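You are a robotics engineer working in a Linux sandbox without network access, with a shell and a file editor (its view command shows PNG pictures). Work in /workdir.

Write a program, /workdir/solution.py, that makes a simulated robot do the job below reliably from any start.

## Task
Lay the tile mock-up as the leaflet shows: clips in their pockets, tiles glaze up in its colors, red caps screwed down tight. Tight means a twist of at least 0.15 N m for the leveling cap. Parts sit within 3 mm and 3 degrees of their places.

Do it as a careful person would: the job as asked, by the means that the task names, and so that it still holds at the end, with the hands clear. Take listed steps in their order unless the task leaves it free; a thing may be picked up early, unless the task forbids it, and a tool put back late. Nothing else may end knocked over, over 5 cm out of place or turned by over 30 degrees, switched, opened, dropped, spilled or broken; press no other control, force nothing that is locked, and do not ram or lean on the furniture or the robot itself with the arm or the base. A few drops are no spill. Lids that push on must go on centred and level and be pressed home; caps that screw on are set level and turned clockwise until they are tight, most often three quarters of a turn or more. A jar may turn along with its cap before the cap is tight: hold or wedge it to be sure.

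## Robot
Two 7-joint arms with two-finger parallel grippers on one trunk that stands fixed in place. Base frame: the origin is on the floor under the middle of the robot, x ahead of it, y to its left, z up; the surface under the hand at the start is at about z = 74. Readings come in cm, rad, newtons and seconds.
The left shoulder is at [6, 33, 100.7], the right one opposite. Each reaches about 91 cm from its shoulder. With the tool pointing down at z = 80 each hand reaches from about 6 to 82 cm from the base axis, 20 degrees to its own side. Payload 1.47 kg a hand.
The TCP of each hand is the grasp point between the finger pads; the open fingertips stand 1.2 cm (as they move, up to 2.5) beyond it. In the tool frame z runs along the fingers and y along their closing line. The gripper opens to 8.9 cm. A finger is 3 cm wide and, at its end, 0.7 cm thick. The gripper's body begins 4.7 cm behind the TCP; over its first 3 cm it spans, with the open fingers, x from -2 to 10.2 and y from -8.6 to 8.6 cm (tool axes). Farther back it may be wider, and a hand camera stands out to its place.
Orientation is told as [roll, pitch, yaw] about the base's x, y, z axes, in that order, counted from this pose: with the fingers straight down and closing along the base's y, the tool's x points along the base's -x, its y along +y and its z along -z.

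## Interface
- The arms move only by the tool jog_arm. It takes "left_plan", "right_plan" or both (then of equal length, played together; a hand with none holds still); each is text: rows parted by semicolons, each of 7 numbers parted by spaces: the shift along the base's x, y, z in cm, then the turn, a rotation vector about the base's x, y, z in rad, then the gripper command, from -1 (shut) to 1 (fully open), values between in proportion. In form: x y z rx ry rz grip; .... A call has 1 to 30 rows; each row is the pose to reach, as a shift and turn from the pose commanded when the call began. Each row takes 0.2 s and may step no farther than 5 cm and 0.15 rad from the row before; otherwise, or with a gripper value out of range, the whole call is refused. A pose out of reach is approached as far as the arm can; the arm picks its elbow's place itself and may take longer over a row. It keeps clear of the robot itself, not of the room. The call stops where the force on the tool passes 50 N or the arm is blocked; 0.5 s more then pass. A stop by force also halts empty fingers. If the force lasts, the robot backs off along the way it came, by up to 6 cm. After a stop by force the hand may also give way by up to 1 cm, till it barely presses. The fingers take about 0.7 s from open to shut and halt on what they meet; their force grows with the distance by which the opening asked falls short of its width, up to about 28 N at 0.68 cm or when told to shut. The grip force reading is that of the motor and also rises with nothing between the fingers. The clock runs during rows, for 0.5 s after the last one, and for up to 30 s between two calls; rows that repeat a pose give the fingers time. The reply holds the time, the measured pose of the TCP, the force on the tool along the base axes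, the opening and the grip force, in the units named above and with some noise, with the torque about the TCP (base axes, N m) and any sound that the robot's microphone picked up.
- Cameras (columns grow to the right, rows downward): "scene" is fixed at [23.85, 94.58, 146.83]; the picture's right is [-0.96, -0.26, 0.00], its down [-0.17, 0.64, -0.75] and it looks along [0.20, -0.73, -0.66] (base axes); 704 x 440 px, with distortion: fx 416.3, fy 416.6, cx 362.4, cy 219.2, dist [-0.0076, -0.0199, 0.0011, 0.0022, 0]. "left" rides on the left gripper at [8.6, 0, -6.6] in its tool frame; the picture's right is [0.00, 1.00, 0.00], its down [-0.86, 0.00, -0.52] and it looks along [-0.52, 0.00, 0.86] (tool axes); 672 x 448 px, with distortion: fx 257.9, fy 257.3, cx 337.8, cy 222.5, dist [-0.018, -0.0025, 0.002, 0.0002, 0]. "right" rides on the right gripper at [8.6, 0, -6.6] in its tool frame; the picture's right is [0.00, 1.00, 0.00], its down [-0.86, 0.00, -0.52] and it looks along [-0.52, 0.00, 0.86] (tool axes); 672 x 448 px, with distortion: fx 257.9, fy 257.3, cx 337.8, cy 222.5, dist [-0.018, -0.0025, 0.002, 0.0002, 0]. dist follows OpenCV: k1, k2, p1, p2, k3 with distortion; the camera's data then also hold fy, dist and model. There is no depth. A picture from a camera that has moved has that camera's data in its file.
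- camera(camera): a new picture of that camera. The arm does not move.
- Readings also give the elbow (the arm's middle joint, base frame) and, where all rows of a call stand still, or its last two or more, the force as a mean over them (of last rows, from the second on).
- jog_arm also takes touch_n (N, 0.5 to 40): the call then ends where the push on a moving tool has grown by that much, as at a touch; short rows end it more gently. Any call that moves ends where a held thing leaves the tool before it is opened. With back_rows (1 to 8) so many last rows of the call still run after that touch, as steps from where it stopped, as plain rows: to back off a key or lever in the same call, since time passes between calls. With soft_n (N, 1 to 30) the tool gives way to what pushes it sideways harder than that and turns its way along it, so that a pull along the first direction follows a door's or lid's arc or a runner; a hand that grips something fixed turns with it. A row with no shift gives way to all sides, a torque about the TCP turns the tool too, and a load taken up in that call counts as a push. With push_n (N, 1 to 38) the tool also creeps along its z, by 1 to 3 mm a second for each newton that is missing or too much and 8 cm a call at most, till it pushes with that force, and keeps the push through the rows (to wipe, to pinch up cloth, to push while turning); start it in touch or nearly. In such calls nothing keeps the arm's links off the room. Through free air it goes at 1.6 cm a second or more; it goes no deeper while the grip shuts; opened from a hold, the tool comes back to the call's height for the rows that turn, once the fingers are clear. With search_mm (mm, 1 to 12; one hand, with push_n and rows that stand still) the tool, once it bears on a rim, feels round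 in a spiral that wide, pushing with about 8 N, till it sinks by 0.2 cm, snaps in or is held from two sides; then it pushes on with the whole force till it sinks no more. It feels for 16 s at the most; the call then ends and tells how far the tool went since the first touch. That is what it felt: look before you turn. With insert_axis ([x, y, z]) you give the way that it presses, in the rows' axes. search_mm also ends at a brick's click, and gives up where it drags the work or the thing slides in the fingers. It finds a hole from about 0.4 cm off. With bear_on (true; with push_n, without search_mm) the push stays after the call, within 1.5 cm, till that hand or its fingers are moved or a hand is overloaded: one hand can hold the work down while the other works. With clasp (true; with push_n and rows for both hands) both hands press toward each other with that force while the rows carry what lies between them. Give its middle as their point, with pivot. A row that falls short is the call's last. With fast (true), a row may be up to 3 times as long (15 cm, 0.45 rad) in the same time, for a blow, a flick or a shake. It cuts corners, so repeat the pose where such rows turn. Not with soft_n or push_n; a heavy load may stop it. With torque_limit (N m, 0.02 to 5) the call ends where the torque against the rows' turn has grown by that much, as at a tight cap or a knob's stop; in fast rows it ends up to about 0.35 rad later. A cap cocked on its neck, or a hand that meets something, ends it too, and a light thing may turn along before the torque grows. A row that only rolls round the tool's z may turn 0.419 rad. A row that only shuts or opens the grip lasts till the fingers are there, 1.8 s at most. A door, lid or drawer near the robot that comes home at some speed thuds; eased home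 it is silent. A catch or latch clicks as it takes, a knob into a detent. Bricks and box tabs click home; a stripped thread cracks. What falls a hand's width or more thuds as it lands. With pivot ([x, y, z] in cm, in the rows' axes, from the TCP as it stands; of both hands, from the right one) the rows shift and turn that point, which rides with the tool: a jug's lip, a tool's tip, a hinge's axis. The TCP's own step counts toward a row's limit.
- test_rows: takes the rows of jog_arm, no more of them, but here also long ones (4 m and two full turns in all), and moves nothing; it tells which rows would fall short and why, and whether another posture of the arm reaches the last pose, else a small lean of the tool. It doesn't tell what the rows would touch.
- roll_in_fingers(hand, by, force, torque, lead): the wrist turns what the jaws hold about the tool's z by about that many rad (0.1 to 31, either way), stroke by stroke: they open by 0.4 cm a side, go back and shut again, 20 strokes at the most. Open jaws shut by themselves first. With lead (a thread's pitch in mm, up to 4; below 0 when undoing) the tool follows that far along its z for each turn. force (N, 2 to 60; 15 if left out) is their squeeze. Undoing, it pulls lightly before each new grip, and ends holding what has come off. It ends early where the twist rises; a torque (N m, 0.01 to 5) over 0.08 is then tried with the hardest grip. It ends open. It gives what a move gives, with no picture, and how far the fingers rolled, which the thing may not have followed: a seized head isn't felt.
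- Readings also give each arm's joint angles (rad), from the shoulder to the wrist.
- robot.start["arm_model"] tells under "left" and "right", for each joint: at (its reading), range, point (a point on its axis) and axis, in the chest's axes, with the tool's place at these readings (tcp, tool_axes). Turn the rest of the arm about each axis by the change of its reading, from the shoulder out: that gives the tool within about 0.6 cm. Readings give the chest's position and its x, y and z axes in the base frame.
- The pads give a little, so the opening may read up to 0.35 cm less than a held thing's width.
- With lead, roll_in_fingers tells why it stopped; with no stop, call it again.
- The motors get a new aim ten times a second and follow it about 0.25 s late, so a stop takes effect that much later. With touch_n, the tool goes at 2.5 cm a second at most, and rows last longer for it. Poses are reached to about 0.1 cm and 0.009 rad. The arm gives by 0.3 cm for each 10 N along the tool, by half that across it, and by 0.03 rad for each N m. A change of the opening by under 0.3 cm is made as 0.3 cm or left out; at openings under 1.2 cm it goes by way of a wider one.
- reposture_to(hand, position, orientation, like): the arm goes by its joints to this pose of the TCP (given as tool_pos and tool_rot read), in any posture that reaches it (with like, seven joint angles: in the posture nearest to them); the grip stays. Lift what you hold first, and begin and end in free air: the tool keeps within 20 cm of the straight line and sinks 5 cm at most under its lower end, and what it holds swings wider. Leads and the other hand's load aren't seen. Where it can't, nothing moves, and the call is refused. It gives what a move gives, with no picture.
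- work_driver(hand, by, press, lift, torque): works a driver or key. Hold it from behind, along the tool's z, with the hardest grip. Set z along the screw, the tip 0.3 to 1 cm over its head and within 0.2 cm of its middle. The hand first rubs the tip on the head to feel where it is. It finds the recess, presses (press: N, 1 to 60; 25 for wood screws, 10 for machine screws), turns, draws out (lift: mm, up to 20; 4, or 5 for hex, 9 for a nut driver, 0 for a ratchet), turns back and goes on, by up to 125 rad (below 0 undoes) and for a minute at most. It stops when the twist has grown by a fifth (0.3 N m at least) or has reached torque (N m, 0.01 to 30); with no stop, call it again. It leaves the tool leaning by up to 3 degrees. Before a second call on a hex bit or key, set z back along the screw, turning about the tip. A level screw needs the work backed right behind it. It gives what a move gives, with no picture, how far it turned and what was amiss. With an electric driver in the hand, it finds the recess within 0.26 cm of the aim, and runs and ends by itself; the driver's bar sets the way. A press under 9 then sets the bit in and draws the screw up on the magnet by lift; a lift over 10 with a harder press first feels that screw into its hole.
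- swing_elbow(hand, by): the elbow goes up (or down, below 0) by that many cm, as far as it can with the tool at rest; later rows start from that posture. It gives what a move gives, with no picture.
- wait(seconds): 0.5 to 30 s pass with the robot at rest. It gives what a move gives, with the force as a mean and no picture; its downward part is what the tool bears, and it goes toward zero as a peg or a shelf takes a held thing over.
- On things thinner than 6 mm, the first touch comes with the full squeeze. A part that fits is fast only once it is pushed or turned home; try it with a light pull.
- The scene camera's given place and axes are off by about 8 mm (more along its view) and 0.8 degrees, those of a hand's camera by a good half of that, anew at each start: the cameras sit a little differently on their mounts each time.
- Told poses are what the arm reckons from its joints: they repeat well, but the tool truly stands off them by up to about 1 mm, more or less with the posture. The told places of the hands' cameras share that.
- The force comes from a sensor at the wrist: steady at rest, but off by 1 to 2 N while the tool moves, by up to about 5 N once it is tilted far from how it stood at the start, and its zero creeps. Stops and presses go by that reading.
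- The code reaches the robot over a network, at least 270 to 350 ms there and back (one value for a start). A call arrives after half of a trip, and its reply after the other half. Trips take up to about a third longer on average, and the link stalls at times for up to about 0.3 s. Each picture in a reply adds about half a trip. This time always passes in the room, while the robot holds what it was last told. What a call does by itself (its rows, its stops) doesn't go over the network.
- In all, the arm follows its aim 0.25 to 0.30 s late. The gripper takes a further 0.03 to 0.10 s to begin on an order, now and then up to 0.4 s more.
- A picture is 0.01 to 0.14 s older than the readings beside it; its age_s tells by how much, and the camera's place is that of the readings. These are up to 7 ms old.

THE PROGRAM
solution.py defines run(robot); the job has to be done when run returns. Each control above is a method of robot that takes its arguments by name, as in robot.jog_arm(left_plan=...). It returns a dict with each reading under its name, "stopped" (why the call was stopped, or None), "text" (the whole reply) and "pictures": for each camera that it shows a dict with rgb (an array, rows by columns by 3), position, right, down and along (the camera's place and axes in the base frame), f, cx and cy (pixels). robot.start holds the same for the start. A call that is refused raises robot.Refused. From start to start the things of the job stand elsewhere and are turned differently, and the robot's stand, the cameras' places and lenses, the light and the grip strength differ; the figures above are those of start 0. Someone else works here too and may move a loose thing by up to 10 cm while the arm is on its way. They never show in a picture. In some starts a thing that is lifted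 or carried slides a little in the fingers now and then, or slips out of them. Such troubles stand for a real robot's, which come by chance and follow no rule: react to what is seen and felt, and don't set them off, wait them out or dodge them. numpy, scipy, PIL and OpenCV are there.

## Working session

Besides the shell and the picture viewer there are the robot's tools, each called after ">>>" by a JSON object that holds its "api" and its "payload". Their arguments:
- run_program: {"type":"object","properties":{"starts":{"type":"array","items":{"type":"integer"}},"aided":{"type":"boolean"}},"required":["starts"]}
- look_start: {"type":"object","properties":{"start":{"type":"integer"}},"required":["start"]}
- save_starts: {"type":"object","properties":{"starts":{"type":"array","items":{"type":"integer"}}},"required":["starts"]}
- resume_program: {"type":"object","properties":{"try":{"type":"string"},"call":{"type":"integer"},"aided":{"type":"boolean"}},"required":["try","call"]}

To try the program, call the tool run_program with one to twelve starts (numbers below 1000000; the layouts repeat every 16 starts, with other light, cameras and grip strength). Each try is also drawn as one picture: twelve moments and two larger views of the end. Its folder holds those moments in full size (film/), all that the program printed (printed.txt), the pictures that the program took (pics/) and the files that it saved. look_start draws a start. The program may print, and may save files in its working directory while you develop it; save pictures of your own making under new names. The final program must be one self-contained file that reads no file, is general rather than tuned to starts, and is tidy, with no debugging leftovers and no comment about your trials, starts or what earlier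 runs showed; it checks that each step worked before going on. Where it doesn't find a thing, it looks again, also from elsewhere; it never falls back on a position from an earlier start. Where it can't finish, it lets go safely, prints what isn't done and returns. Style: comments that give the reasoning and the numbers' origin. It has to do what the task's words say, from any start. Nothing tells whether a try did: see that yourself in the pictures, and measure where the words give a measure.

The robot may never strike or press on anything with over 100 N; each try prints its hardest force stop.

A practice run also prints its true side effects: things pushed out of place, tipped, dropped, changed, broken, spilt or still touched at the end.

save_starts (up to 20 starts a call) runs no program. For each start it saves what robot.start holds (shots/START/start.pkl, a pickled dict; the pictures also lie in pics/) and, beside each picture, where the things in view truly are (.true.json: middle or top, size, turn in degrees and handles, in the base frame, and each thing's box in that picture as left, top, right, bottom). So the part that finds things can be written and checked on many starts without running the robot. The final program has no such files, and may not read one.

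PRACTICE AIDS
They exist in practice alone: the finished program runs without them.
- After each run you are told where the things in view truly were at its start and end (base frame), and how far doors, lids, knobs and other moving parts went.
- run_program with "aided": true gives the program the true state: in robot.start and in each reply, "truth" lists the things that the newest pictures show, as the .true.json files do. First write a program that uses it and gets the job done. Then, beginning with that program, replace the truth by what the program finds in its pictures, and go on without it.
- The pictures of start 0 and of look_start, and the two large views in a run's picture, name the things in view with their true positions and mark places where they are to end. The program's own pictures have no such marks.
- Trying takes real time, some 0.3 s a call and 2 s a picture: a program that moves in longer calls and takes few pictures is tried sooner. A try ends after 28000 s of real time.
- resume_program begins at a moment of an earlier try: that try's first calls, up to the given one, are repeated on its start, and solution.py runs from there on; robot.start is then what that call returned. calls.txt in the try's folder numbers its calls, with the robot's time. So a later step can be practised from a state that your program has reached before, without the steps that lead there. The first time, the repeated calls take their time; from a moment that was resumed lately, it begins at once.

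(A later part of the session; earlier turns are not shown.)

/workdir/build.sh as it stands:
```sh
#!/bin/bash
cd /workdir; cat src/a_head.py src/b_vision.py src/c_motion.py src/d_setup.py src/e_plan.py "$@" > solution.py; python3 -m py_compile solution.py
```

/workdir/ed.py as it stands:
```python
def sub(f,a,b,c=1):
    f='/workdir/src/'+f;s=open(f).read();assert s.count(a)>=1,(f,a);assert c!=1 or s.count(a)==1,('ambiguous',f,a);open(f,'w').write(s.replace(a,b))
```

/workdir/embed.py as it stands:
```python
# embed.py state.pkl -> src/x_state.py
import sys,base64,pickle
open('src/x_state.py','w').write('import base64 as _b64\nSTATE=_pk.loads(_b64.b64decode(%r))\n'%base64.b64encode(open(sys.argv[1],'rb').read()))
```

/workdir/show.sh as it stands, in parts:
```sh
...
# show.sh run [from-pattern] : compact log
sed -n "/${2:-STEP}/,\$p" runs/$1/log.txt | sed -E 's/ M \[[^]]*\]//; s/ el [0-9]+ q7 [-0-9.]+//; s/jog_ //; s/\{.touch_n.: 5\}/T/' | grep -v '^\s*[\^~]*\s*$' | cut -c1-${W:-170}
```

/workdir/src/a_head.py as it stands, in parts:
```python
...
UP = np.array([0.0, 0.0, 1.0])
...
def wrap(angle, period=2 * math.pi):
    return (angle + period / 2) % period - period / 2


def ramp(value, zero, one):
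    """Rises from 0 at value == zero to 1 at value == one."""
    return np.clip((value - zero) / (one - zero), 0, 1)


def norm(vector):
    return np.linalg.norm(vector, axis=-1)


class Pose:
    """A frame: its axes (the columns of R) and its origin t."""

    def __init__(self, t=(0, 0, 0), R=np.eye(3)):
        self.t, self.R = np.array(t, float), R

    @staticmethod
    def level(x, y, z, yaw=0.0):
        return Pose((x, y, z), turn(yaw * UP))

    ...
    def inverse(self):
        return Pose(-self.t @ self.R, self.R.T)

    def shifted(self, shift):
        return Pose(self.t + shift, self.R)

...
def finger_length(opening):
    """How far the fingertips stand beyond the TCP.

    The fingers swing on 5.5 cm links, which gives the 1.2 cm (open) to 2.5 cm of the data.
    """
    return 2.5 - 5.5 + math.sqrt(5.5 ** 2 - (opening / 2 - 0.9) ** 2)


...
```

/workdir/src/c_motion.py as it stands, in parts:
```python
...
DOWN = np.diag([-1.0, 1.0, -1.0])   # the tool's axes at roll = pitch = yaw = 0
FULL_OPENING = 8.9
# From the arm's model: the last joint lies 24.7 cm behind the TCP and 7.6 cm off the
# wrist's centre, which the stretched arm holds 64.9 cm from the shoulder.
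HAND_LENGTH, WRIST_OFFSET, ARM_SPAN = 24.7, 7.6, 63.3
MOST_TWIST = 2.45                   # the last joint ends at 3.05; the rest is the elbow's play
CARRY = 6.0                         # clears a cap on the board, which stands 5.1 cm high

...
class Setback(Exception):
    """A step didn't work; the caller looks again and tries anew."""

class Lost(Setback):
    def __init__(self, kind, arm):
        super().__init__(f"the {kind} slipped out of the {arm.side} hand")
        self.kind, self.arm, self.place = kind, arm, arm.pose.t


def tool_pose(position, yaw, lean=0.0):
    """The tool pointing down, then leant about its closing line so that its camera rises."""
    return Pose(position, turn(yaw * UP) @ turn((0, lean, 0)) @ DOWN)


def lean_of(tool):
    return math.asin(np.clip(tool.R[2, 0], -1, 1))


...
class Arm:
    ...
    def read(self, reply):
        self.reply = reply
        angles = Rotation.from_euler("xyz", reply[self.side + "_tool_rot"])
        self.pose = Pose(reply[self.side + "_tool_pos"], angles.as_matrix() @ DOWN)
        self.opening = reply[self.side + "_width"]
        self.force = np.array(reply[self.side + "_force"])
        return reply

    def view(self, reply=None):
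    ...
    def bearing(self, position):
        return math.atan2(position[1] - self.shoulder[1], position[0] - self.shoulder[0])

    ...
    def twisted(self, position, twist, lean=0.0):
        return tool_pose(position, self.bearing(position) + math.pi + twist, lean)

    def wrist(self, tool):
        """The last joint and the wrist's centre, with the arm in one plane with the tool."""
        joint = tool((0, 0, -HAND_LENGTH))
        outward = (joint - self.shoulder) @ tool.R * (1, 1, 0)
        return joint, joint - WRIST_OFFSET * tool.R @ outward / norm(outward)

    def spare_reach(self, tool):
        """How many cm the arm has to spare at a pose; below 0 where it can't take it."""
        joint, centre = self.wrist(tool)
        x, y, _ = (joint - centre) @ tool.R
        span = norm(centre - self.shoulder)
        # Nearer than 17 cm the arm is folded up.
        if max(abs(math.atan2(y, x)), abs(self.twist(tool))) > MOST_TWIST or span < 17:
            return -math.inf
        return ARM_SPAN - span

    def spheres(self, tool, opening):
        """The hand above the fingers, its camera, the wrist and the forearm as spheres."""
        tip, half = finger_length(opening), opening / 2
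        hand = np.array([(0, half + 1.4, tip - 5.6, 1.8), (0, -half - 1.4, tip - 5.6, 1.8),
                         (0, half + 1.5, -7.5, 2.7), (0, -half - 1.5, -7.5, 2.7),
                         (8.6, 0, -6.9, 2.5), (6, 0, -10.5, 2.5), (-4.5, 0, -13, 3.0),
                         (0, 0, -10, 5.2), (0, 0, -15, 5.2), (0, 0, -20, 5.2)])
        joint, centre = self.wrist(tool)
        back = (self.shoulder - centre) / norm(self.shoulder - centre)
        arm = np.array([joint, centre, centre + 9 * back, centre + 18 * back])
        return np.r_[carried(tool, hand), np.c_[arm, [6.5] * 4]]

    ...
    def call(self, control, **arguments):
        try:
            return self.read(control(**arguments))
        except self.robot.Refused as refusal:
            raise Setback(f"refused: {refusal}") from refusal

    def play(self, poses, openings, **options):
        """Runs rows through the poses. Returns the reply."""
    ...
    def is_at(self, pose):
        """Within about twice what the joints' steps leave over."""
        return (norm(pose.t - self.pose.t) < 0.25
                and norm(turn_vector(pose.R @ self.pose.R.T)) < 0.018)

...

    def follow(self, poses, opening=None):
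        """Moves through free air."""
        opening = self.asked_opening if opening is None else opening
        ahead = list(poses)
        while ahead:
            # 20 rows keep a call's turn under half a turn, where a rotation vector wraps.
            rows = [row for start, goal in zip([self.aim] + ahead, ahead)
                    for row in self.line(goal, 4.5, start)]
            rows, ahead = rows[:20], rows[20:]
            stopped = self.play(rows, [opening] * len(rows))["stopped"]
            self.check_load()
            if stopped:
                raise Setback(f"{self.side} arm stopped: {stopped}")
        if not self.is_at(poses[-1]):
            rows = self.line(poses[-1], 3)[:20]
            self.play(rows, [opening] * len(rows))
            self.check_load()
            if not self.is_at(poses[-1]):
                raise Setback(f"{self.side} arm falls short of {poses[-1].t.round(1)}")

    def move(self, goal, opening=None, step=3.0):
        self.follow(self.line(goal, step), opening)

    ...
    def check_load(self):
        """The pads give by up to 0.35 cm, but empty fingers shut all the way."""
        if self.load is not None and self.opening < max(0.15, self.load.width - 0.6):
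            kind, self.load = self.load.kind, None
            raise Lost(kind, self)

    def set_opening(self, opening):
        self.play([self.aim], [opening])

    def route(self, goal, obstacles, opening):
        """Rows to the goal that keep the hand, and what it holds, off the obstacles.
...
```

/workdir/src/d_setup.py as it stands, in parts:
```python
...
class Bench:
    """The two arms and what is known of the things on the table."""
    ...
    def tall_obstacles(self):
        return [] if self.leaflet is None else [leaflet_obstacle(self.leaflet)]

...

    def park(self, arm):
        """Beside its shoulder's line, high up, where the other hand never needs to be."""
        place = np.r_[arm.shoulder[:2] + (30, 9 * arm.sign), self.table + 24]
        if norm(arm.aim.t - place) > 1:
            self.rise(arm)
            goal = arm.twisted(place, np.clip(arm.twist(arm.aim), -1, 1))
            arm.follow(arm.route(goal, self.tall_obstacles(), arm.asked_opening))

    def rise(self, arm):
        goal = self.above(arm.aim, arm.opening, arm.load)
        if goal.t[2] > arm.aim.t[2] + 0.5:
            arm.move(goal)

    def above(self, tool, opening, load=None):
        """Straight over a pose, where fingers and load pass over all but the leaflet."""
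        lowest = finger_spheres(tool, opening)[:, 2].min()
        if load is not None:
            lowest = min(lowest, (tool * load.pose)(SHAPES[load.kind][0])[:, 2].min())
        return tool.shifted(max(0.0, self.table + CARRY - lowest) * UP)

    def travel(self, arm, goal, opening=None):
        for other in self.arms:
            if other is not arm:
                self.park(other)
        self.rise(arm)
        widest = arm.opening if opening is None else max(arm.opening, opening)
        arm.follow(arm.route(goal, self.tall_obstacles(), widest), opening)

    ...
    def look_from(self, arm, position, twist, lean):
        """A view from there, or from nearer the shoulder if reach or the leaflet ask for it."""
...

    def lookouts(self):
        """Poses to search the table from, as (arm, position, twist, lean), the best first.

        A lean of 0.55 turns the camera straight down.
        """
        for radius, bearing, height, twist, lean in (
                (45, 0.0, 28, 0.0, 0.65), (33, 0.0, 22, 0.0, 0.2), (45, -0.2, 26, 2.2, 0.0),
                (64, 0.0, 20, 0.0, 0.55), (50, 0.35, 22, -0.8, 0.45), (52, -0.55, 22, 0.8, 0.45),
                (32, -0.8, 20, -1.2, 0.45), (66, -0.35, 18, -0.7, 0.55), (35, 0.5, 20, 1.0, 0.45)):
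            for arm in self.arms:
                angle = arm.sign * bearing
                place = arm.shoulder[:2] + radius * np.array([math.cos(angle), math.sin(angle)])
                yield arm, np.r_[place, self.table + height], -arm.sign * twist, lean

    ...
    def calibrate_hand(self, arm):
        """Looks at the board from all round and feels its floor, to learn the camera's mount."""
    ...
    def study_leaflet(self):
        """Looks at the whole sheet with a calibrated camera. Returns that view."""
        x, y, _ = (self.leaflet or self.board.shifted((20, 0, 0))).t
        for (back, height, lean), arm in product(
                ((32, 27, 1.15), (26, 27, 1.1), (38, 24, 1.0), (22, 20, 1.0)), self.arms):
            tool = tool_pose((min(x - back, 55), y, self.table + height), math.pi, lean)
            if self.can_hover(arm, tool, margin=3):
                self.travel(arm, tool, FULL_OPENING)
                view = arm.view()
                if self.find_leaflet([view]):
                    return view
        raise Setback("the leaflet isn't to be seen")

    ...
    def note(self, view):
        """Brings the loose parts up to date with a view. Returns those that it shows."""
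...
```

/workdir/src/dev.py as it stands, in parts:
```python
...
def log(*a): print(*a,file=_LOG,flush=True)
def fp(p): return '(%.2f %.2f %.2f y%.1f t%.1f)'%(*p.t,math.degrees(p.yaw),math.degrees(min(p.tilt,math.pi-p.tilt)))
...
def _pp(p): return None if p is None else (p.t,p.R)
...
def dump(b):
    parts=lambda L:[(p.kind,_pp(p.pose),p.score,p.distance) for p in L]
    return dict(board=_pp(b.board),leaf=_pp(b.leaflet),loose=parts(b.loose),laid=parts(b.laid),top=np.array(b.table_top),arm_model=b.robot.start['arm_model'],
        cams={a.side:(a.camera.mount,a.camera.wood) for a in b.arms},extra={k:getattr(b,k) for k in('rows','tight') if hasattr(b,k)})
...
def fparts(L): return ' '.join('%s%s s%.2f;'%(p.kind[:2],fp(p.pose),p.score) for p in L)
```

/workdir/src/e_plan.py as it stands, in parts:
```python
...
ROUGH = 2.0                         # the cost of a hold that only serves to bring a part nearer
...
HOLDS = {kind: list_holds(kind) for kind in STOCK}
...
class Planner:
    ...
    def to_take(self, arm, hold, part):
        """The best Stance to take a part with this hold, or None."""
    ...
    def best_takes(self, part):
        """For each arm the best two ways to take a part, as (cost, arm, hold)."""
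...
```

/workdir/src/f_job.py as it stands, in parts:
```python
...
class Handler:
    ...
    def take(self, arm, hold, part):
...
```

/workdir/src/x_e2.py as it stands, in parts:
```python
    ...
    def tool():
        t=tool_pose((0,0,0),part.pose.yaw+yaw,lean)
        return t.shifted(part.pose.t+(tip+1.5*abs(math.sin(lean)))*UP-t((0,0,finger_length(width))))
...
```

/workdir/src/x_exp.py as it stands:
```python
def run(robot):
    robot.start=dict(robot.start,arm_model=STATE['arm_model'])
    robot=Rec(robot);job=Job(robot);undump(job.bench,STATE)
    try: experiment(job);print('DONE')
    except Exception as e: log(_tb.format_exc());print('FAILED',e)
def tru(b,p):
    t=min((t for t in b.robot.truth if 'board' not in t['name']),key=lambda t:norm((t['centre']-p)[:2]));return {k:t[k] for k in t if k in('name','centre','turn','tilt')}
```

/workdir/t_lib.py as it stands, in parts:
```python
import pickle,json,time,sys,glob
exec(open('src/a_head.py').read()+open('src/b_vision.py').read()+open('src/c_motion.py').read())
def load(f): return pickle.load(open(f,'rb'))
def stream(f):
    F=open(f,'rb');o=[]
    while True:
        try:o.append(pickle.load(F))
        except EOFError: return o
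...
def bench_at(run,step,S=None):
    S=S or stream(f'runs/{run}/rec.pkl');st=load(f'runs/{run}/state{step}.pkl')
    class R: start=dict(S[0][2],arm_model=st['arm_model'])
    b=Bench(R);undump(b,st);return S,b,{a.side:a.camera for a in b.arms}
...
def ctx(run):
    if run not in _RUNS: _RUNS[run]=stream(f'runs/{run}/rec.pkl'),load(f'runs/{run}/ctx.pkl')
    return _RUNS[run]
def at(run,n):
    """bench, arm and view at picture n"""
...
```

```bash
cd /workdir && grep -E '#2[34]' runs/019_start7/log.txt | cut -c130-600; python3 - <<'E'
import sys;sys.path.insert(0,'/workdir')
from t_lib import *
S=stream('runs/019_start7/rec.pkl')
for n,(name,kw,r) in enumerate(S):
    if 'left_tool_pos' in r: print(n,r['left_tool_pos'],r['left_joint angles'],r['left_elbow'])
m=load('runs/018_start7/state4.pkl')['arm_model']
for s in m: print(s,{k:np.round(v,2).tolist() for k,v in m[s].items()})
E
```

```text
  {'left hand out of reach, approached as far as the arm can': 'row 10 (row 10: joint 3, 5 at its end (1 is at the shoulder); short by 0.9 cm and 0.087 rad)'}
left hand out of reach, approached as far as the arm can': 'row 1 (row 1: joint 3, 5 at its end (1 is at the shoulder); short by 0.5 cm and 0.07 rad)'}
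0 [36.1, 41.97, 97.99] [-0.192, -0.559, -0.086, 2.513, -0.047, 1.178, -0.752] [-5.01, 31.29, 128.31]
1 [36.1, 41.97, 97.99] [-0.192, -0.56, -0.086, 2.513, -0.047, 1.178, -0.752] [-5.01, 31.29, 128.31]
2 [57.43, 34.6, 82.39] [-0.14, 0.342, 0.115, 2.042, -0.058, 0.763, 1.573] [20.71, 34.5, 126.6]
4 [57.47, 34.62, 78.42] [-0.131, 0.424, 0.103, 2.056, -0.07, 0.67, 1.581] [22.7, 34.72, 125.31]
5 [57.52, 34.56, 77.4] [-0.126, 0.447, 0.098, 2.056, -0.072, 0.646, 1.583] [23.29, 34.71, 124.89]
6 [54.48, 34.6, 77.38] [-0.103, 0.367, 0.07, 2.185, -0.045, 0.59, 1.716] [21.32, 34.22, 126.21]
7 [54.42, 34.63, 82.3] [-0.105, 0.257, 0.072, 2.169, -0.028, 0.716, 1.703] [18.5, 33.89, 127.7]
9 [51.4, 49.78, 82.75] [-0.134, 0.159, -0.272, 2.388, -2.098, 0.155, 2.342] [15.3, 35.7, 128.81]
11 [51.51, 49.7, 78.88] [-0.188, 0.272, -0.183, 2.344, -2.323, 0.213, 2.609] [18.49, 36.31, 127.5]
12 [51.45, 49.69, 77.8] [-0.204, 0.302, -0.159, 2.337, -2.361, 0.23, 2.656] [19.19, 36.6, 127.11]
13 [48.47, 48.74, 77.78] [-0.218, 0.227, -0.134, 2.447, -2.419, 0.272, 2.712] [17.2, 36.21, 128.11]
14 [48.39, 48.68, 82.74] [-0.188, 0.07, -0.213, 2.496, -2.14, 0.188, 2.372] [12.78, 35.4, 129.6]
16 [28.98, 46.45, 82.5] [0.244, -0.646, -1.422, 2.813, -3.025, -0.209, 1.738] [-9.31, 42.2, 124.62]
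18 [28.98, 46.49, 78.49] [0.459, -0.696, -1.798, 2.819, -2.918, -0.075, 1.419] [-9.39, 46.28, 122.4]
19 [29.02, 46.49, 77.54] [0.497, -0.728, -1.895, 2.82, -2.852, -0.042, 1.281] [-9.9, 47.3, 121.5]
20 [31.03, 49.51, 77.54] [0.918, -0.684, -2.189, 2.532, -2.688, -0.332, 0.97] [-3.3, 52.2, 121.48]
21 [31.03, 49.58, 82.52] [0.778, -0.499, -2.009, 2.559, -2.587, -0.471, 0.988] [-1.99, 47.6, 125.31]
23 [33.48, 33.82, 82.13] [2.854, -0.105, -2.943, 2.389, -3.081, -0.654, 1.518] [14.1, 34.31, 129.29]
24 [33.5, 33.43, 82.0] [2.866, -0.099, -2.939, 2.398, -3.081, -0.642, 1.506] [14.0, 34.2, 129.3]Traceback (most recent call last):
  File "<stdin>", line 7, in <module>
    return _wrapfunc(a, 'round', decimals=decimals, out=out)
    return _wrapit(obj, method, *args, **kwds)
    result = getattr(arr, method)(*args, **kwds)
numpy._core._exceptions._UFuncOutputCastingError: Cannot cast ufunc 'multiply' output from dtype('float64') to dtype('bool') with casting rule 'same_kind'
```

```bash
cd /workdir
python3 - <<'E'
from ed import sub
sub('c_motion.py','''# From the arm's model: the last joint lies 24.7 cm behind the TCP and 7.6 cm off the
# wrist's centre, which the stretched arm holds 64.9 cm from the shoulder.
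HAND_LENGTH, WRIST_OFFSET, ARM_SPAN = 24.7, 7.6, 63.3
''','''# From the arm's model: the last joint lies 24.7 cm behind the TCP and 7.6 cm off the
# wrist's centre, and the forearm's own axis is cranked against the line from the elbow.
HAND_LENGTH, WRIST_OFFSET, UPPER_ARM, FOREARM, CRANK = 24.7, 7.6, 29.8, 35.1, 0.22
ARM_SPAN = UPPER_ARM + FOREARM - 1.6
''')
sub('c_motion.py','''        """The last joint and the wrist's centre, with the arm in one plane with the tool."""
        joint = tool((0, 0, -HAND_LENGTH))
        outward = (joint - self.shoulder) @ tool.R * (1, 1, 0)
        return joint, joint - WRIST_OFFSET * tool.R @ outward / norm(outward)
''','''        """The last joint, the wrist's centre and the forearm's direction, with the elbow up."""
        joint = tool((0, 0, -HAND_LENGTH))
        forearm = joint - self.shoulder
        for _ in range(3):      # the wrist's offset lies in one plane with forearm and tool
            centre = joint - WRIST_OFFSET * unit(tool.R @ (forearm @ tool.R * (1, 1, 0)))
            span, line = norm(centre - self.shoulder), unit(centre - self.shoulder)
            cosine = (span ** 2 + FOREARM ** 2 - UPPER_ARM ** 2) / (2 * span * FOREARM)
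            dip = math.acos(min(1.0, cosine)) + CRANK
            forearm = line * math.cos(dip) + unit(line * line[2] - UP) * math.sin(dip)
        return joint, centre, forearm
''')
sub('c_motion.py','''        joint, centre = self.wrist(tool)
        x, y, _ = (joint - centre) @ tool.R
        span = norm(centre - self.shoulder)
        # Nearer than 17 cm the arm is folded up.
        if max(abs(math.atan2(y, x)), abs(self.twist(tool))) > MOST_TWIST or span < 17:
            return -math.inf
''','''        _, centre, forearm = self.wrist(tool)
        x, y, _ = forearm @ tool.R
        span, twist = norm(centre - self.shoulder), self.twist(tool)
        # Nearer than 17 cm the arm is folded up, and a wrist that gets straight flips over.
        last_joint = twist + wrap(math.atan2(y, x) - twist)
        if (max(abs(last_joint), abs(twist)) > MOST_TWIST or span < 17
                or math.hypot(x, y) < 0.15 or abs(last_joint - twist) > 1.3):
            return -math.inf
''')
sub('c_motion.py','''        joint, centre = self.wrist(tool)
        back = (self.shoulder - centre) / norm(self.shoulder - centre)
''','''        joint, centre, _ = self.wrist(tool)
        back = unit(self.shoulder - centre)
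''')
sub('a_head.py','''class Pose:
''','''def unit(vector):
    return vector / norm(vector)


class Pose:
''')
E
cat > t_a.py <<'E'
from t_lib import *
b,arm,v=at('018_start0',125 if 125 in ctx('018_start0')[1] else list(ctx('018_start0')[1])[30])
for run in('019_start7','018_start5'):
  S=stream(f'runs/{run}/rec.pkl');last=None
  for n,(name,kw,r) in enumerate(S[:150]):
    if 'left_tool_pos' in r and r['left_tool_pos']!=last and (abs(r['left_tool_rot'][1])>.2 or n%6==0):
        last=r['left_tool_pos'];a=b.arms[0];a.read(r);j,c,f=a.wrist(a.pose);x,y,z=f@a.pose.R
        print(n,r['left_tool_pos'],'lean %.2f tw %.2f | bend %.2f j7 %.2f spare %.1f'%(lean_of(a.pose),a.twist(a.pose),math.acos(z),math.atan2(y,x),a.spare_reach(a.pose)),r['left_joint angles'])
E
python3 t_a.py
```

```text
0 [36.1, 41.97, 97.99] lean 0.01 tw -0.79 | bend 1.18 j7 -0.80 spare 31.1 [-0.192, -0.559, -0.086, 2.513, -0.047, 1.178, -0.752]
6 [54.48, 34.6, 77.38] lean -0.00 tw 1.69 | bend 0.59 j7 1.69 spare 22.4 [-0.103, 0.367, 0.07, 2.185, -0.045, 0.59, 1.716]
9 [51.4, 49.78, 82.75] lean 0.70 tw 0.32 | bend 0.23 j7 2.64 spare -inf [-0.134, 0.159, -0.272, 2.388, -2.098, 0.155, 2.342]
11 [51.51, 49.7, 78.88] lean 0.70 tw 0.32 | bend 0.27 j7 2.70 spare -inf [-0.188, 0.272, -0.183, 2.344, -2.323, 0.213, 2.609]
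12 [51.45, 49.69, 77.8] lean 0.70 tw 0.32 | bend 0.28 j7 2.72 spare -inf [-0.204, 0.302, -0.159, 2.337, -2.361, 0.23, 2.656]
13 [48.47, 48.74, 77.78] lean 0.70 tw 0.32 | bend 0.30 j7 2.75 spare -inf [-0.218, 0.227, -0.134, 2.447, -2.419, 0.272, 2.712]
14 [48.39, 48.68, 82.74] lean 0.70 tw 0.32 | bend 0.23 j7 2.64 spare -inf [-0.188, 0.07, -0.213, 2.496, -2.14, 0.188, 2.372]
16 [28.98, 46.45, 82.5] lean 0.70 tw -0.60 | bend 0.46 j7 -2.02 spare -inf [0.244, -0.646, -1.422, 2.813, -3.025, -0.209, 1.738]
18 [28.98, 46.49, 78.49] lean 0.69 tw -0.60 | bend 0.48 j7 -2.55 spare -inf [0.459, -0.696, -1.798, 2.819, -2.918, -0.075, 1.419]
19 [29.02, 46.49, 77.54] lean 0.69 tw -0.60 | bend 0.50 j7 -2.65 spare -inf [0.497, -0.728, -1.895, 2.82, -2.852, -0.042, 1.281]
20 [31.03, 49.51, 77.54] lean 0.70 tw -0.96 | bend 0.67 j7 -2.60 spare -inf [0.918, -0.684, -2.189, 2.532, -2.688, -0.332, 0.97]
21 [31.03, 49.58, 82.52] lean 0.69 tw -0.96 | bend 0.72 j7 -2.31 spare -inf [0.778, -0.499, -2.009, 2.559, -2.587, -0.471, 0.988]
24 [33.5, 33.43, 82.0] lean 0.06 tw -1.53 | bend 0.63 j7 -1.64 spare 42.7 [2.866, -0.099, -2.939, 2.398, -3.081, -0.642, 1.506]
0 [44.49, 12.72, 100.85] lean 0.00 tw -2.66 | bend 1.21 j7 -2.66 spare -inf [0.707, -0.141, -0.209, 2.072, -0.031, 1.21, -2.63]
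4 [46.49, 19.16, 87.98] lean 0.40 tw -0.90 | bend 0.62 j7 -1.50 spare 31.2 [0.527, -0.122, -0.304, 2.519, 0.559, 0.597, -1.454]
6 [52.52, 12.07, 90.99] lean 0.30 tw 0.30 | bend 0.56 j7 0.47 spare 24.6 [0.468, 0.035, -0.021, 2.272, -0.185, 0.557, 0.469]
8 [47.47, 13.05, 86.98] lean 0.35 tw 1.30 | bend 0.79 j7 1.79 spare 24.8 [0.564, 0.08, 0.014, 2.279, -0.504, 0.792, 1.792]
12 [44.73, 17.76, 77.85] lean 0.00 tw -1.19 | bend 0.52 j7 -1.19 spare 29.2 [0.529, 0.185, -0.15, 2.445, 0.059, 0.518, -1.237]
18 [35.91, 41.98, 97.97] lean 0.00 tw -1.00 | bend 1.18 j7 -1.00 spare 31.1 [0.098, -0.593, -0.33, 2.51, -0.197, 1.203, -0.82]
30 [49.66, 4.4, 100.95] lean 1.15 tw 0.58 | bend 0.70 j7 2.15 spare -inf [-0.735, -0.913, 1.475, 2.567, 0.356, -0.091, 0.71]
32 [50.89, 33.03, 101.96] lean 0.65 tw -0.00 | bend 0.35 j7 -0.01 spare 34.4 [-0.157, -0.494, 0.168, 2.628, 0.201, 0.353, -0.152]
54 [35.87, 41.97, 97.89] lean 0.00 tw -0.01 | bend 1.19 j7 -0.00 spare 31.1 [-0.391, -0.56, 0.086, 2.515, 0.045, 1.183, -0.051]
90 [35.87, 41.99, 97.9] lean 0.00 tw -0.01 | bend 1.19 j7 -0.01 spare 31.1 [-0.389, -0.56, 0.086, 2.515, 0.045, 1.183, -0.051]
114 [35.88, 41.99, 97.9] lean 0.00 tw -0.01 | bend 1.19 j7 -0.01 spare 31.1 [-0.389, -0.56, 0.086, 2.515, 0.045, 1.183, -0.051]
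126 [35.87, 41.99, 97.9] lean 0.00 tw -0.01 | bend 1.19 j7 -0.01 spare 31.1 [-0.389, -0.559, 0.086, 2.515, 0.045, 1.185, -0.051]
```

```bash
cd /workdir && python3 - <<'E'
from ed import sub
sub('d_setup.py','''        for (back, height, lean), arm in product(
                ((32, 27, 1.15), (26, 27, 1.1), (38, 24, 1.0), (22, 20, 1.0)), self.arms):
            tool = tool_pose((min(x - back, 55), y, self.table + height), math.pi, lean)
''','''        for (back, height, lean), arm in product(
                ((18, 34, 0.9), (18, 36, 0.8), (24, 36, 0.8), (30, 36, 0.7)), self.arms):
            tool = tool_pose((x - back, y, self.table + height), math.pi, lean)
''')
sub('d_setup.py','''    def park(self, arm):
        """Beside its shoulder's line, high up, where the other hand never needs to be."""
        place = np.r_[arm.shoulder[:2] + (30, 9 * arm.sign), self.table + 24]
        if norm(arm.aim.t - place) > 1:
            self.rise(arm)
            goal = arm.twisted(place, np.clip(arm.twist(arm.aim), -1, 1))
            arm.follow(arm.route(goal, self.tall_obstacles(), arm.asked_opening))
''','''    def park(self, arm):
        """Beside its shoulder's line, high up, where the other hand never needs to be."""
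        place = np.r_[arm.shoulder[:2] + (30, 9 * arm.sign), self.table + 24]
        goal = arm.twisted(place, np.clip(arm.twist(arm.aim), -1, 1))
        try:
            if norm(arm.aim.t - place) > 1:
                self.rise(arm)
                arm.follow(arm.route(goal, self.tall_obstacles(), arm.asked_opening))
        except Short:
            if norm(arm.pose.t - place) > 12:
                arm.follow(arm.line(Pose(place, arm.pose.R), 4), exact=False)
        if norm(arm.aim.t - place) > 1 or arm.strain() > 0.25:
            arm.reposture(goal)
''')
sub('d_setup.py','''        for other in self.arms:
            if other is not arm:
                self.park(other)
''','''        for other in self.arms:
            if other is not arm or arm.strain() > 0.7:
                self.park(other)
''')
sub('d_setup.py','''        for arm in self.arms:
            if not any(self.calibrate_hand(arm)''','''        for arm in self.arms:
            if arm.strain() > 0.25:
                self.park(arm)
            if not any(self.calibrate_hand(arm)''')
sub('c_motion.py','''class Lost(Setback):''','''class Short(Setback):
    """The arm hasn't reached a pose."""


class Lost(Setback):''')
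sub('c_motion.py','''    def follow(self, poses, opening=None):''','''    def follow(self, poses, opening=None, exact=True):''')
sub('c_motion.py','''        if not self.is_at(poses[-1]):
            rows = self.line(poses[-1], 3)[:20]''','''        if exact and not self.is_at(poses[-1]):
            rows = self.line(poses[-1], 3)[:20]''')
sub('c_motion.py','''raise Setback(f"{self.side} arm falls short''','''raise Short(f"{self.side} arm falls short''')
sub('c_motion.py','''    def spheres(self, tool, opening):''','''    def strain(self):
        """How far the arm has drifted from its elbow-up posture: 1 at the joints' ends."""
        joints = self.reply[self.side + "_joint angles"]
        return max(abs(joints[0]), abs(joints[2]), abs(joints[4])) / 3.05

    def spheres(self, tool, opening):''')
sub('c_motion.py','''    def set_opening(self, opening):''','''    def reposture(self, tool):
        """Goes to a pose near the shoulder by the joints, ending with the elbow up."""
        like = [-self.sign * self.bearing(tool.t), -0.56, 0, 2.5, 0, 1.2, self.sign * self.twist(tool)]
        self.call(self.robot.reposture_to, hand=self.side, position=tool.t.tolist(), like=like,
                  orientation=Rotation.from_matrix(tool.R @ DOWN).as_euler("xyz").tolist())
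        self.aim = tool if self.is_at(tool) else self.pose
        self.check_load()

    def set_opening(self, opening):''')
E
cat > src/x_e4.py <<'E'
def experiment(job):
    b=job.bench;arm=b.arms[0]
    b.park(b.arms[1]);log(b.arms[1].reply['right_joint angles']);log(b.arms[1].reply['text'][-300:])
    def drag(near,opening,lean,yaw_off,along,shift,dyaw,deep,push=None):
        p=min(b.loose,key=lambda p:norm(p.pose.t[:2]-near))
        tool=min((tool_pose((0,0,0),p.pose.yaw+yaw_off+k*math.pi,lean) for k in(0,1)),key=lambda t:abs(arm.twist(t.shifted(p.pose.t))))
        low=np.array((-1.5 if lean>0.05 else 0,0,finger_length(opening)))
        tool=tool.shifted(p.pose((along,0,1.0))-tool(low));log('spare',arm.spare_reach(tool))
        b.travel(arm,b.above(tool,opening),opening);arm.view();log('BEFORE',tru(b,p.pose.t))
        arm.move(tool.shifted(0.5*UP))
        start=tool.shifted(-deep*UP);piv=Pose(start(low));end=(piv*Pose.level(*shift,0,dyaw)*piv.inverse()*start)
        rows=[tool,start,start]+arm.line(end,0.6,start)+[end]*2
        arm.play(rows,[opening]*len(rows));b.rise(arm);b.note(arm.view());log('AFTER',tru(b,p.pose.t))
    drag((57.6,34.5),4.0,0,math.pi/2,0,(-3,0),0.15,0.45)
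    drag((54.2,46.8),0.0,0.3,math.pi/2,4,(-3,-1),0,0.45)
    drag((33.9,33.1),6.0,0.0,math.pi/2,0,(0,2),0.0,0.7)
    b.study_leaflet();log(fp(b.leaflet),arm.reply['left_joint angles'],arm.reply['right_joint angles'])
E
./build.sh src/f_job.py src/dev.py src/x_state.py src/x_exp.py src/x_e4.py
```

```text
(no output)
```

>>> {"api": "resume_program", "payload": {"try": "018_start7", "call": 123, "aided": true}}

```text
start 7: the program ran to its end; ended at 299 s after 25 calls; force stops 0; side effects: none; picture: runs/020_start7/film.png
truly, at the start (base frame, cm): mock-up board middle [42.4, 0.0, 74.9], turned -90.0 degrees; half tile middle [70.7, -22.8, 74.5], turned 87.0 degrees; wall tile middle [54.2, 46.7, 74.5], turned 129.0 degrees; half tile middle [41.0, -24.1, 74.5], turned -82.0 degrees; wall tile middle [53.9, 25.7, 74.5], turned 1.0 degrees; wall tile middle [33.9, 32.9, 74.5], turned 1.0 degrees; half tile middle [60.1, -29.1, 74.5], turned 174.0 degrees; wall tile middle [33.0, 23.2, 74.5], turned 0.0 degrees; half tile middle [61.9, 10.8, 74.5], turned 167.0 degrees; wall tile middle [57.6, 34.4, 74.5], turned 0.0 degrees; wall tile middle [29.2, 46.5, 74.5], turned -94.0 degrees; leveling clip middle [41.8, -49.1, 75.9], turned 114.0 degrees; leveling clip middle [30.5, -35.7, 75.9], turned 2.0 degrees; leveling clip middle [52.5, -21.2, 75.9], turned 61.0 degrees; leveling clip middle [46.6, -42.4, 75.9], turned 27.0 degrees; leveling cap middle [25.1, -16.9, 75.3], turned 170.0 degrees
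truly, at the end (base frame, cm): mock-up board middle [42.4, 0.0, 74.9], turned -90.0 degrees; half tile middle [70.7, -22.8, 74.5], turned 87.0 degrees; wall tile middle [51.9, 46.0, 74.5], turned 133.0 degrees; half tile middle [41.0, -24.1, 74.5], turned -82.0 degrees; wall tile middle [53.9, 25.7, 74.5], turned 1.0 degrees; wall tile middle [34.2, 34.8, 74.5], turned 2.0 degrees; half tile middle [60.1, -29.1, 74.5], turned 174.0 degrees; wall tile middle [33.0, 23.2, 74.5], turned 0.0 degrees; half tile middle [61.9, 10.8, 74.5], turned 167.0 degrees; wall tile middle [56.0, 34.5, 74.5], turned 4.0 degrees; wall tile middle [29.2, 46.5, 74.5], turned -94.0 degrees; leveling clip middle [37.5, -3.9, 76.9], turned -91.0 degrees; leveling clip middle [48.5, 3.9, 76.9], turned 90.0 degrees; leveling clip middle [37.5, 11.6, 76.9], turned 89.0 degrees; leveling clip middle [48.4, -11.6, 76.9], turned 90.0 degrees; leveling cap middle [25.1, -16.9, 75.3], turned 170.0 degrees
DONE
```

```bash
cd /workdir && sed -E 's/ el [0-9]+//;s/ M \[[^]]*\]//' runs/020_start7/log.txt | cut -c1-200
```

```text
  #1 252s jog_ r  [36.0, -42.03, 98.03] [0.0, 0.005, -2.618] F [-0.3, -0.1, -0.5] w 1.2 q7 -0.23  
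  #2 254s repo r {'position': [36.0, -41.99, 97.98296302728716], 'like': [-0.2914567944778671, -0.56, 0, 2.5, 0, 1.2, -0.8148226102258267], 'orientation': [0.0, 0.0, -2.6182268378418327]} [35.97, -41.
[-0.271, -0.55, -0.017, 2.508, -0.009, 1.187, -0.808]
 0.1, 0.3]
right_moment: [0.0, -0.02, -0.01]
right_width: 1.2
right_gripper_force: 0.1
right_joint angles: [-0.271, -0.55, -0.017, 2.508, -0.009, 1.187, -0.808]
right_elbow: [-4.5, -30.2, 128.4]
chest position: [0.0, 0.02, 100.7]
chest axes: [[1.0, 0.0, 0.0], [0.0, 1.0, -0.0001], [0.0, 0.0001, 1.0]]
spare 19.282902292099067
  #3 259s jog_ l  [57.47, 34.59, 82.46] [0.0, 0.0, -1.576] F [-0.1, 0.2, -0.2] w 3.99 q7 1.573  
  #4 camera left 
BEFORE {'name': 'wall tile', 'centre': [57.6, 34.4, 74.5], 'tilt': 0}
  #5 261s jog_ l  [57.54, 34.62, 77.95] [0.0, 0.0, -1.576] F [-0.2, 0.0, 0.1] w 3.99 q7 1.581  
  #6 264s jog_ l  [54.76, 34.62, 77.36] [0.01, -0.002, -1.43] F [2.7, -0.4, 4.7] w 4.05 q7 1.71  
  #7 265s jog_ l  [54.42, 34.63, 81.95] [0.002, -0.002, -1.427] F [-0.1, 0.2, -0.6] w 3.99 q7 1.698  
  #8 266s jog_ l  [54.77, 34.59, 82.41] [0.009, 0.0, -1.428] F [0.0, 0.2, -0.1] w 3.99 q7 1.702  
  #9 camera left 
AFTER {'name': 'wall tile', 'centre': [56.0, 34.5, 74.5], 'tilt': 0}
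spare 27.71382607430764
  #10 271s jog_ l  [52.38, 50.34, 82.82] [-0.003, 0.302, -2.466] F [0.1, 0.0, -0.1] w 0.0 q7 0.611  
  #11 camera left 
BEFORE {'name': 'wall tile', 'centre': [54.2, 46.7, 74.5], 'tilt': 0}
  #12 273s jog_ l  [52.41, 50.3, 78.28] [-0.005, 0.302, -2.463] F [0.1, 0.1, -0.2] w 0.0 q7 0.703  
  #13 276s jog_ l  [49.69, 49.4, 77.76] [0.0, 0.309, -2.461] F [1.8, 0.7, 4.8] w 0.0 q7 0.761  
  #14 277s jog_ l  [49.36, 49.28, 82.3] [-0.003, 0.302, -2.463] F [0.1, -0.1, -0.5] w 0.0 q7 0.641  
  #15 278s jog_ l  [49.75, 49.47, 82.8] [0.0, 0.309, -2.461] F [-0.2, 0.2, -0.5] w 0.0 q7 0.632  
  #16 camera left 
AFTER {'name': 'wall tile', 'centre': [51.9, 46.0, 74.5], 'tilt': 0}
spare 42.69774380023608
  #17 284s jog_ l  [34.16, 33.16, 82.07] [0.004, -0.002, 1.592] F [0.2, 0.4, -0.4] w 6.03 q7 -1.604  
  #18 camera left 
BEFORE {'name': 'wall tile', 'centre': [33.9, 32.9, 74.5], 'tilt': 0}
  #19 286s jog_ l  [34.16, 33.12, 77.58] [0.005, 0.0, 1.594] F [0.1, 0.2, -0.5] w 6.03 q7 -1.588  
  #20 289s jog_ l  [34.57, 35.07, 77.1] [-0.003, 0.001, 1.593] F [-1.5, -4.3, 17.3] w 5.88 q7 -1.648  
  #21 291s jog_ l  [34.18, 35.17, 81.4] [-0.002, 0.002, 1.599] F [0.1, 0.0, -0.5] w 5.97 q7 -1.651  
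  #22 292s jog_ l  [34.61, 35.08, 82.12] [-0.002, 0.0, 1.59] F [-0.2, 0.2, -0.6] w 5.97 q7 -1.655  
  #23 camera left 
AFTER {'name': 'wall tile', 'centre': [34.2, 34.8, 74.5], 'tilt': 0}
  #24 298s jog_ l  [54.02, 3.66, 107.94] [0.005, 0.897, -3.136] F [0.7, 0.4, -0.9] w 8.88 q7 0.449  
  #25 camera left 
(71.80 3.70 73.98 y4.5 t0.0) [-0.791, -0.674, 1.304, 2.236, 0.332, 0.34, 0.449] [-0.269, -0.553, -0.019, 2.51, -0.01, 1.187, -0.806]
```

```bash
cd /workdir
cat t_plan2.py; cat t_plan.py | head -40
```

```text
from t_plan import *
def fh(h):
    t=h.pose.inverse();return 'w%.1f lean%.2f sh%.1f'%(h.width,lean_of(t),t.t[0] if h.width!=7.25 else t.t[1])
for i in map(int,sys.argv[1:]):
    b=make(i);b.loose=[p for p in b.loose if p.score>.6];P=Planner(b);print('==',i)
    for kind,loc in steps():
        t0=time.time();target=b.board*loc;out=[]
        for _ in range(3):
            ways=P.holds_for(kind,target);parts=[p for p in b.loose if p.kind==kind]
            if not ways: out.append('NO WAYS');break
            m=P.direct(parts,target,ways)
            if m: 
                s=P.to_leave(m.arm,m.hold,target);out.append('%s %s c%.2f d%.2f'%(m.arm.side[0],fh(m.hold),m.cost,s.drop));break
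            m=P.relay(parts,target,ways)
            if not m: out.append('NO RELAY '+fparts(parts));break
            out.append('relay %s %s %s->%s'%(m.arm.side[0],fh(m.hold),fp(m.part.pose),fp(m.target)));m.part.pose=m.target
        b.loose.remove(m.part if m else parts[0]);b.laid.append(Part(kind,loc))
        if len(out)>1 or not m or m.cost>1.0: print(' ',kind,loc.t[:2],' | '.join(out),'%.1fs'%(time.time()-t0))
from t_lib import *
def make(i):
    class R: start=load(f'shots/{i}/start.pkl')
    b=Bench(R);undump(b,load(f'st/{i}.pkl'))
    return b
def steps():
    for x,y in POCKETS: yield 'clip',Pose((x,y,-POCKET_DEPTH))
    for row in ROWS:
        for k,x,y in row: yield k,Pose((x,y,0))
    for x,y in POCKETS: yield 'cap',Pose((x,y,1.0))
if __name__=='__main__':
  for i in range(16):
    b=make(i);T=truth(i);errs=[]
    for p in b.loose:
        c=min(T,key=lambda t:norm(np.array(t['centre'][:2])-p.pose.t[:2]));d=norm(np.array(c['centre'][:2])-p.pose.t[:2])
        if d>3 and p.kind!='cap' or p.score<.7: print('  odd',p.kind,fp(p.pose),round(p.score,2),round(p.distance))
        elif d<3: errs.append(d)
    print(i,'board',fp(b.board),'leaf',fp(b.leaflet),'err med %.2f max %.2f'%(np.median(errs),max(errs)))
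```

```bash
cd /workdir && python3 - <<'E'
from ed import sub
sub('d_setup.py','''    def lookouts(self):''','''    def look_round(self, place):
        """Views of a place from three sides, by the arm that is nearer to it."""
        arm = min(self.arms, key=lambda arm: norm(place - arm.shoulder) + 99 * bool(arm.load))
        way = 1 if arm.twist(arm.aim) < 0 else -1
        far = float(ramp(norm((place - arm.shoulder)[:2]), 60, 80))
        position = np.r_[place[:2], self.table + 13]
        return [self.look_from(arm, position, way * twist, lean)
                for twist, lean in ((-1.8, 0.1), (0.0, 0.1 + 0.5 * far), (1.8, 0.1))]

    def lookouts(self):''')
s=open('src/dev.py').read()
s+='''_CTX={};_BENCH=[]
_bi=Bench.__init__
def _init(s,robot): _bi(s,robot);_BENCH[:]=[s]
Bench.__init__=_init
_av=Arm.view
def _view(s,reply=None):
    v=_av(s,reply)
    if reply is None:
        import sys
        st=dump(_BENCH[0]);st.pop('arm_model')
        _CTX[s.robot.n]=dict(st,side=s.side,tool=_pp(s.pose),opening=s.opening,load=s.load and s.load._replace(pose=_pp(s.load.pose))._asdict(),caller=sys._getframe(1).f_code.co_name)
        _pk.dump(_CTX,open('ctx.pkl','wb'))
    return v
Arm.view=_view
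'''
open('src/dev.py','w').write(s)
E
cat > src/x_drop.py <<'E'
def drop(job,kind,where,twist,lean,height,on_board=True,spin=0):
    b=job.bench;P=job.planner
    place=b.board((*where,0)) if on_board else np.r_[where,0]
    opts=[(c+norm(place-arm.shoulder)/20+9*(norm((place-arm.shoulder)[:2])>62),arm,hold,p) for p in b.loose if p.kind==kind and p.score>.5 for c,arm,hold in P.best_takes(p) if (hold.cost>=ROUGH)==bool(spin)] 
    if spin: opts=[(norm(place-arm.shoulder),arm,h,p) for p in b.loose if p.kind==kind for arm in b.arms for h in HOLDS[kind] if h.cost==ROUGH and P.to_take(arm,h,p)]
    _,arm,hold,p=min(opts,key=lambda o:o[0])
    job.handler.take(arm,hold,p)
    tool=arm.twisted(np.r_[place[:2],b.table+height+3],twist,lean);tool=tool.shifted(np.r_[place[:2],b.table+height]-(tool*arm.load.pose).t)
    b.travel(arm,b.above(tool,arm.opening,arm.load))
    if arm.aim.t[2]>tool.t[2]+.1: arm.move(tool)
    arm.load=None;arm.set_opening(min(8.9,arm.opening+2.5));arm.move(arm.aim.shifted(4*UP))
    log('DROPPED',kind,'call',b.robot.n,place[:2].round(2).tolist());_pk.dump(dump(b),open('state_c%d.pkl'%b.robot.n,'wb'))
    b.look_round(place);log('VIEWS',kind,b.robot.n,place[:2].round(2).tolist())
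E
cat > src/x_e5.py <<'E'
def experiment(job):
    for a in [('clip',(8,-3),1.6,1.15,6),('cap',(36,-18),1.6,1.2,5,False),('white',(-5,-6),0.5,0.0,6),('clip',(34,24),-1.6,1.15,5,False,1),('teal',(-17,5),1.0,0.0,6),('yellow',(11,7),0.3,0,6),('cap',(0,8),1.6,1.2,6.5)]:
        try: drop(job,*a)
        except Exception as e: log(_tb.format_exc())
E
grep 'STEP 2' runs/018_start5/log.txt;grep 'STEP 11' runs/018_start7/log.txt;grep 'STEP 1 ' runs/018_start0/log.txt; python3 - <<'E'
import sys;sys.path.insert(0,'/workdir')
from t_lib import *
for r,k in(('018_start5',2),('018_start7',11),('018_start0',1)):
    S,b,_=bench_at(r,k);print(fparts(b.loose));print(fp(b.board),fp(b.leaflet))
E
```

```text
STEP 2 clip [-11.6  -5.5  -0.4] call 70 cpu 15
STEP 11 teal [ 0.   -2.75  0.  ] call 235 cpu 34
STEP 1 clip [11.6  5.5 -0.4] call 78 cpu 21
wh(62.29 33.19 73.98 y5.2 t0.0) s0.96; te(74.65 44.55 73.98 y174.1 t0.0) s0.91; wh(65.92 60.07 73.98 y85.7 t0.0) s0.84; ca(47.76 -13.03 73.98 y-0.0 t0.0) s0.78; ye(86.68 -27.42 73.98 y116.4 t0.0) s0.97; ye(74.73 -43.89 73.98 y153.0 t0.0) s0.91; cl(55.11 -36.71 73.98 y27.6 t0.0) s0.93; te(42.46 34.70 73.98 y174.9 t0.0) s0.95; wh(42.60 57.97 73.98 y96.6 t0.0) s0.92; te(50.69 43.95 73.98 y174.6 t0.0) s0.90; ca(45.26 -20.02 73.98 y-0.0 t0.0) s0.72; ca(38.70 -12.88 73.98 y-0.0 t0.0) s0.61; cl(44.52 -27.72 73.98 y165.6 t0.0) s0.73; cl(27.10 -35.20 73.98 y0.3 t0.0) s0.47; ca(66.87 -29.87 73.98 y-0.0 t0.0) s0.83; or(60.29 -12.95 73.98 y61.9 t0.0) s0.60; or(53.85 -22.40 73.98 y6.6 t0.0) s0.86;
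(52.91 9.96 75.38 y-89.9 t0.0) (80.00 4.45 73.98 y-2.9 t0.0)
wh(54.22 46.79 73.98 y128.5 t0.0) s0.94; ca(27.20 -44.79 73.98 y-0.0 t0.0) s0.79; ca(40.17 -35.62 73.98 y-0.0 t0.0) s0.79; ca(31.84 -22.26 73.98 y-0.0 t0.0) s0.69; ca(25.02 -16.81 73.98 y-0.0 t0.0) s0.55; te(57.71 34.46 73.98 y0.0 t0.0) s0.95; te(32.97 23.31 73.98 y-0.4 t0.0) s0.87;
(42.99 -0.08 75.38 y-90.7 t0.0) (71.95 3.60 73.98 y4.6 t0.0)
ca(24.78 20.37 73.98 y-0.0 t0.0) s0.90; te(33.15 28.94 73.98 y3.1 t0.0) s0.96; te(30.65 41.91 73.98 y1.5 t0.0) s0.80; ca(29.58 -34.49 73.98 y-0.0 t0.0) s0.86; ye(65.16 -34.22 73.98 y18.4 t0.0) s0.97; or(64.94 -24.08 73.98 y125.8 t0.0) s0.91; wh(40.35 57.23 73.98 y92.1 t0.0) s0.97; wh(62.82 48.98 73.98 y79.9 t0.0) s0.95; te(48.27 41.27 73.98 y177.4 t0.0) s0.95; ye(51.20 -47.10 73.98 y0.4 t0.0) s0.95; wh(54.22 29.48 73.98 y175.0 t0.0) s0.96; or(28.88 -16.54 73.98 y36.4 t0.0) s0.92; ca(26.97 -6.58 73.98 y-0.0 t0.0) s0.83; ca(48.85 -16.47 73.98 y-0.0 t0.0) s0.84; cl(46.78 -30.21 73.98 y132.0 t0.0) s0.86; cl(36.09 -24.86 73.98 y98.5 t0.0) s0.84; cl(38.93 -42.60 73.98 y37.2 t0.0) s0.87;
(45.24 6.65 75.38 y-89.3 t0.0) (68.20 7.20 73.98 y-7.8 t0.0)
```

```bash
cd /workdir && cat > src/x_e5.py <<'E'
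def experiment(job):
    for a in [('clip',(8,-4),1.6,1.15,6),('cap',(54,-47),1.6,1.2,5,False),('white',(-8,-4),0.5,0.0,6),('clip',(44,-40),-1.6,1.15,5,False,1),('teal',(-17,7),1.0,0.0,6),('orange',(11.8,6.5),0.3,0,6),('cap',(3,-2),1.6,1.2,6.5)]:
        try: drop(job,*a)
        except Exception as e: log(_tb.format_exc())
E
python3 embed.py runs/018_start5/state2.pkl; ./build.sh src/f_job.py src/dev.py src/x_state.py src/x_exp.py src/x_drop.py src/x_e5.py
```

```text
(no output)
```

>>> {"api": "resume_program", "payload": {"try": "018_start5", "call": 70, "aided": true}}

```text
start 5: the program ran to its end; ended at 395 s after 122 calls; force stops 0; side effects: none; picture: runs/021_start5/film.png
truly, at the start (base frame, cm): mock-up board middle [52.4, 10.0, 74.9], turned -90.0 degrees; half tile middle [74.9, -43.9, 74.5], turned 153.0 degrees; wall tile middle [66.1, 60.1, 74.5], turned 86.0 degrees; half tile middle [60.2, -12.8, 74.5], turned 62.0 degrees; wall tile middle [62.4, 33.2, 74.5], turned 5.0 degrees; wall tile middle [50.7, 44.0, 74.5], turned -5.0 degrees; half tile middle [54.0, -22.3, 74.5], turned 6.0 degrees; wall tile middle [42.5, 34.7, 74.5], turned -5.0 degrees; half tile middle [86.9, -27.4, 74.5], turned -64.0 degrees; wall tile middle [74.8, 44.6, 74.5], turned 174.0 degrees; wall tile middle [42.6, 58.0, 74.5], turned -83.0 degrees; leveling clip middle [55.2, -36.7, 75.9], turned 27.0 degrees; leveling clip middle [44.7, -27.7, 75.9], turned -14.0 degrees; leveling clip middle [41.1, -38.2, 75.9], turned 172.0 degrees; leveling clip middle [66.7, -20.8, 75.9], turned 174.0 degrees; leveling cap middle [38.9, -12.9, 75.3], turned 24.0 degrees
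truly, at the end (base frame, cm): mock-up board middle [52.4, 10.0, 74.9], turned -90.0 degrees; half tile middle [74.9, -43.9, 74.5], turned 153.0 degrees; wall tile middle [66.1, 60.1, 74.5], turned 86.0 degrees; half tile middle [60.2, -12.8, 74.5], turned 62.0 degrees; wall tile middle [48.9, 18.0, 76.3], turned 9.0 degrees; wall tile middle [50.7, 44.0, 74.5], turned -5.0 degrees; half tile middle [61.1, 0.4, 76.2], turned -86.0 degrees; wall tile middle [59.9, 27.3, 76.1], turned 50.0 degrees; half tile middle [86.9, -27.4, 74.5], turned -64.0 degrees; wall tile middle [74.8, 44.6, 74.5], turned 174.0 degrees; wall tile middle [42.6, 58.0, 74.5], turned -83.0 degrees; leveling clip middle [43.4, -39.4, 75.9], turned 27.0 degrees; leveling clip middle [49.6, 1.2, 77.6], turned 101.0 degrees; leveling clip middle [58.4, 14.0, 76.9], turned -90.0 degrees; leveling clip middle [58.4, -1.6, 76.9], turned -90.0 degrees; leveling cap middle [38.9, -12.9, 75.3], turned 24.0 degrees
DONE
```

```bash
cd /workdir && grep -E 'DROPPED|VIEWS|Setback|Short|Error|Lost' runs/021_start5/log.txt | cut -c1-200
cat > src/x_e5.py <<'E'
def experiment(job):
    for a in [('white',(-6,1),0.6,0.0,6),('teal',(8,-4),-0.3,0.0,6),('cap',(8,9),1.6,1.2,7),('cap',(-12,8),0,0.0,6),('teal',(47,28),1.0,0.0,5,False),('cap',(40,-24),-1.5,1.25,8,False)]:
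        try: drop(job,*a)
        except Exception as e: log(_tb.format_exc())
E
python3 embed.py runs/018_start7/state11.pkl; ./build.sh src/f_job.py src/dev.py src/x_state.py src/x_exp.py src/x_drop.py src/x_e5.py
```

```text
DROPPED clip call 13 [48.92, 1.95]
VIEWS clip 21 [48.92, 1.95]
DROPPED cap call 32 [54, -47]
VIEWS cap 38 [54, -47]
DROPPED white call 49 [48.9, 17.95]
VIEWS white 55 [48.9, 17.95]
DROPPED clip call 66 [44, -40]
VIEWS clip 72 [44, -40]
DROPPED teal call 82 [59.88, 26.97]
VIEWS teal 88 [59.88, 26.97]
DROPPED orange call 98 [59.43, -1.83]
VIEWS orange 104 [59.43, -1.83]
DROPPED cap call 116 [50.92, 6.96]
VIEWS cap 122 [50.92, 6.96]
```

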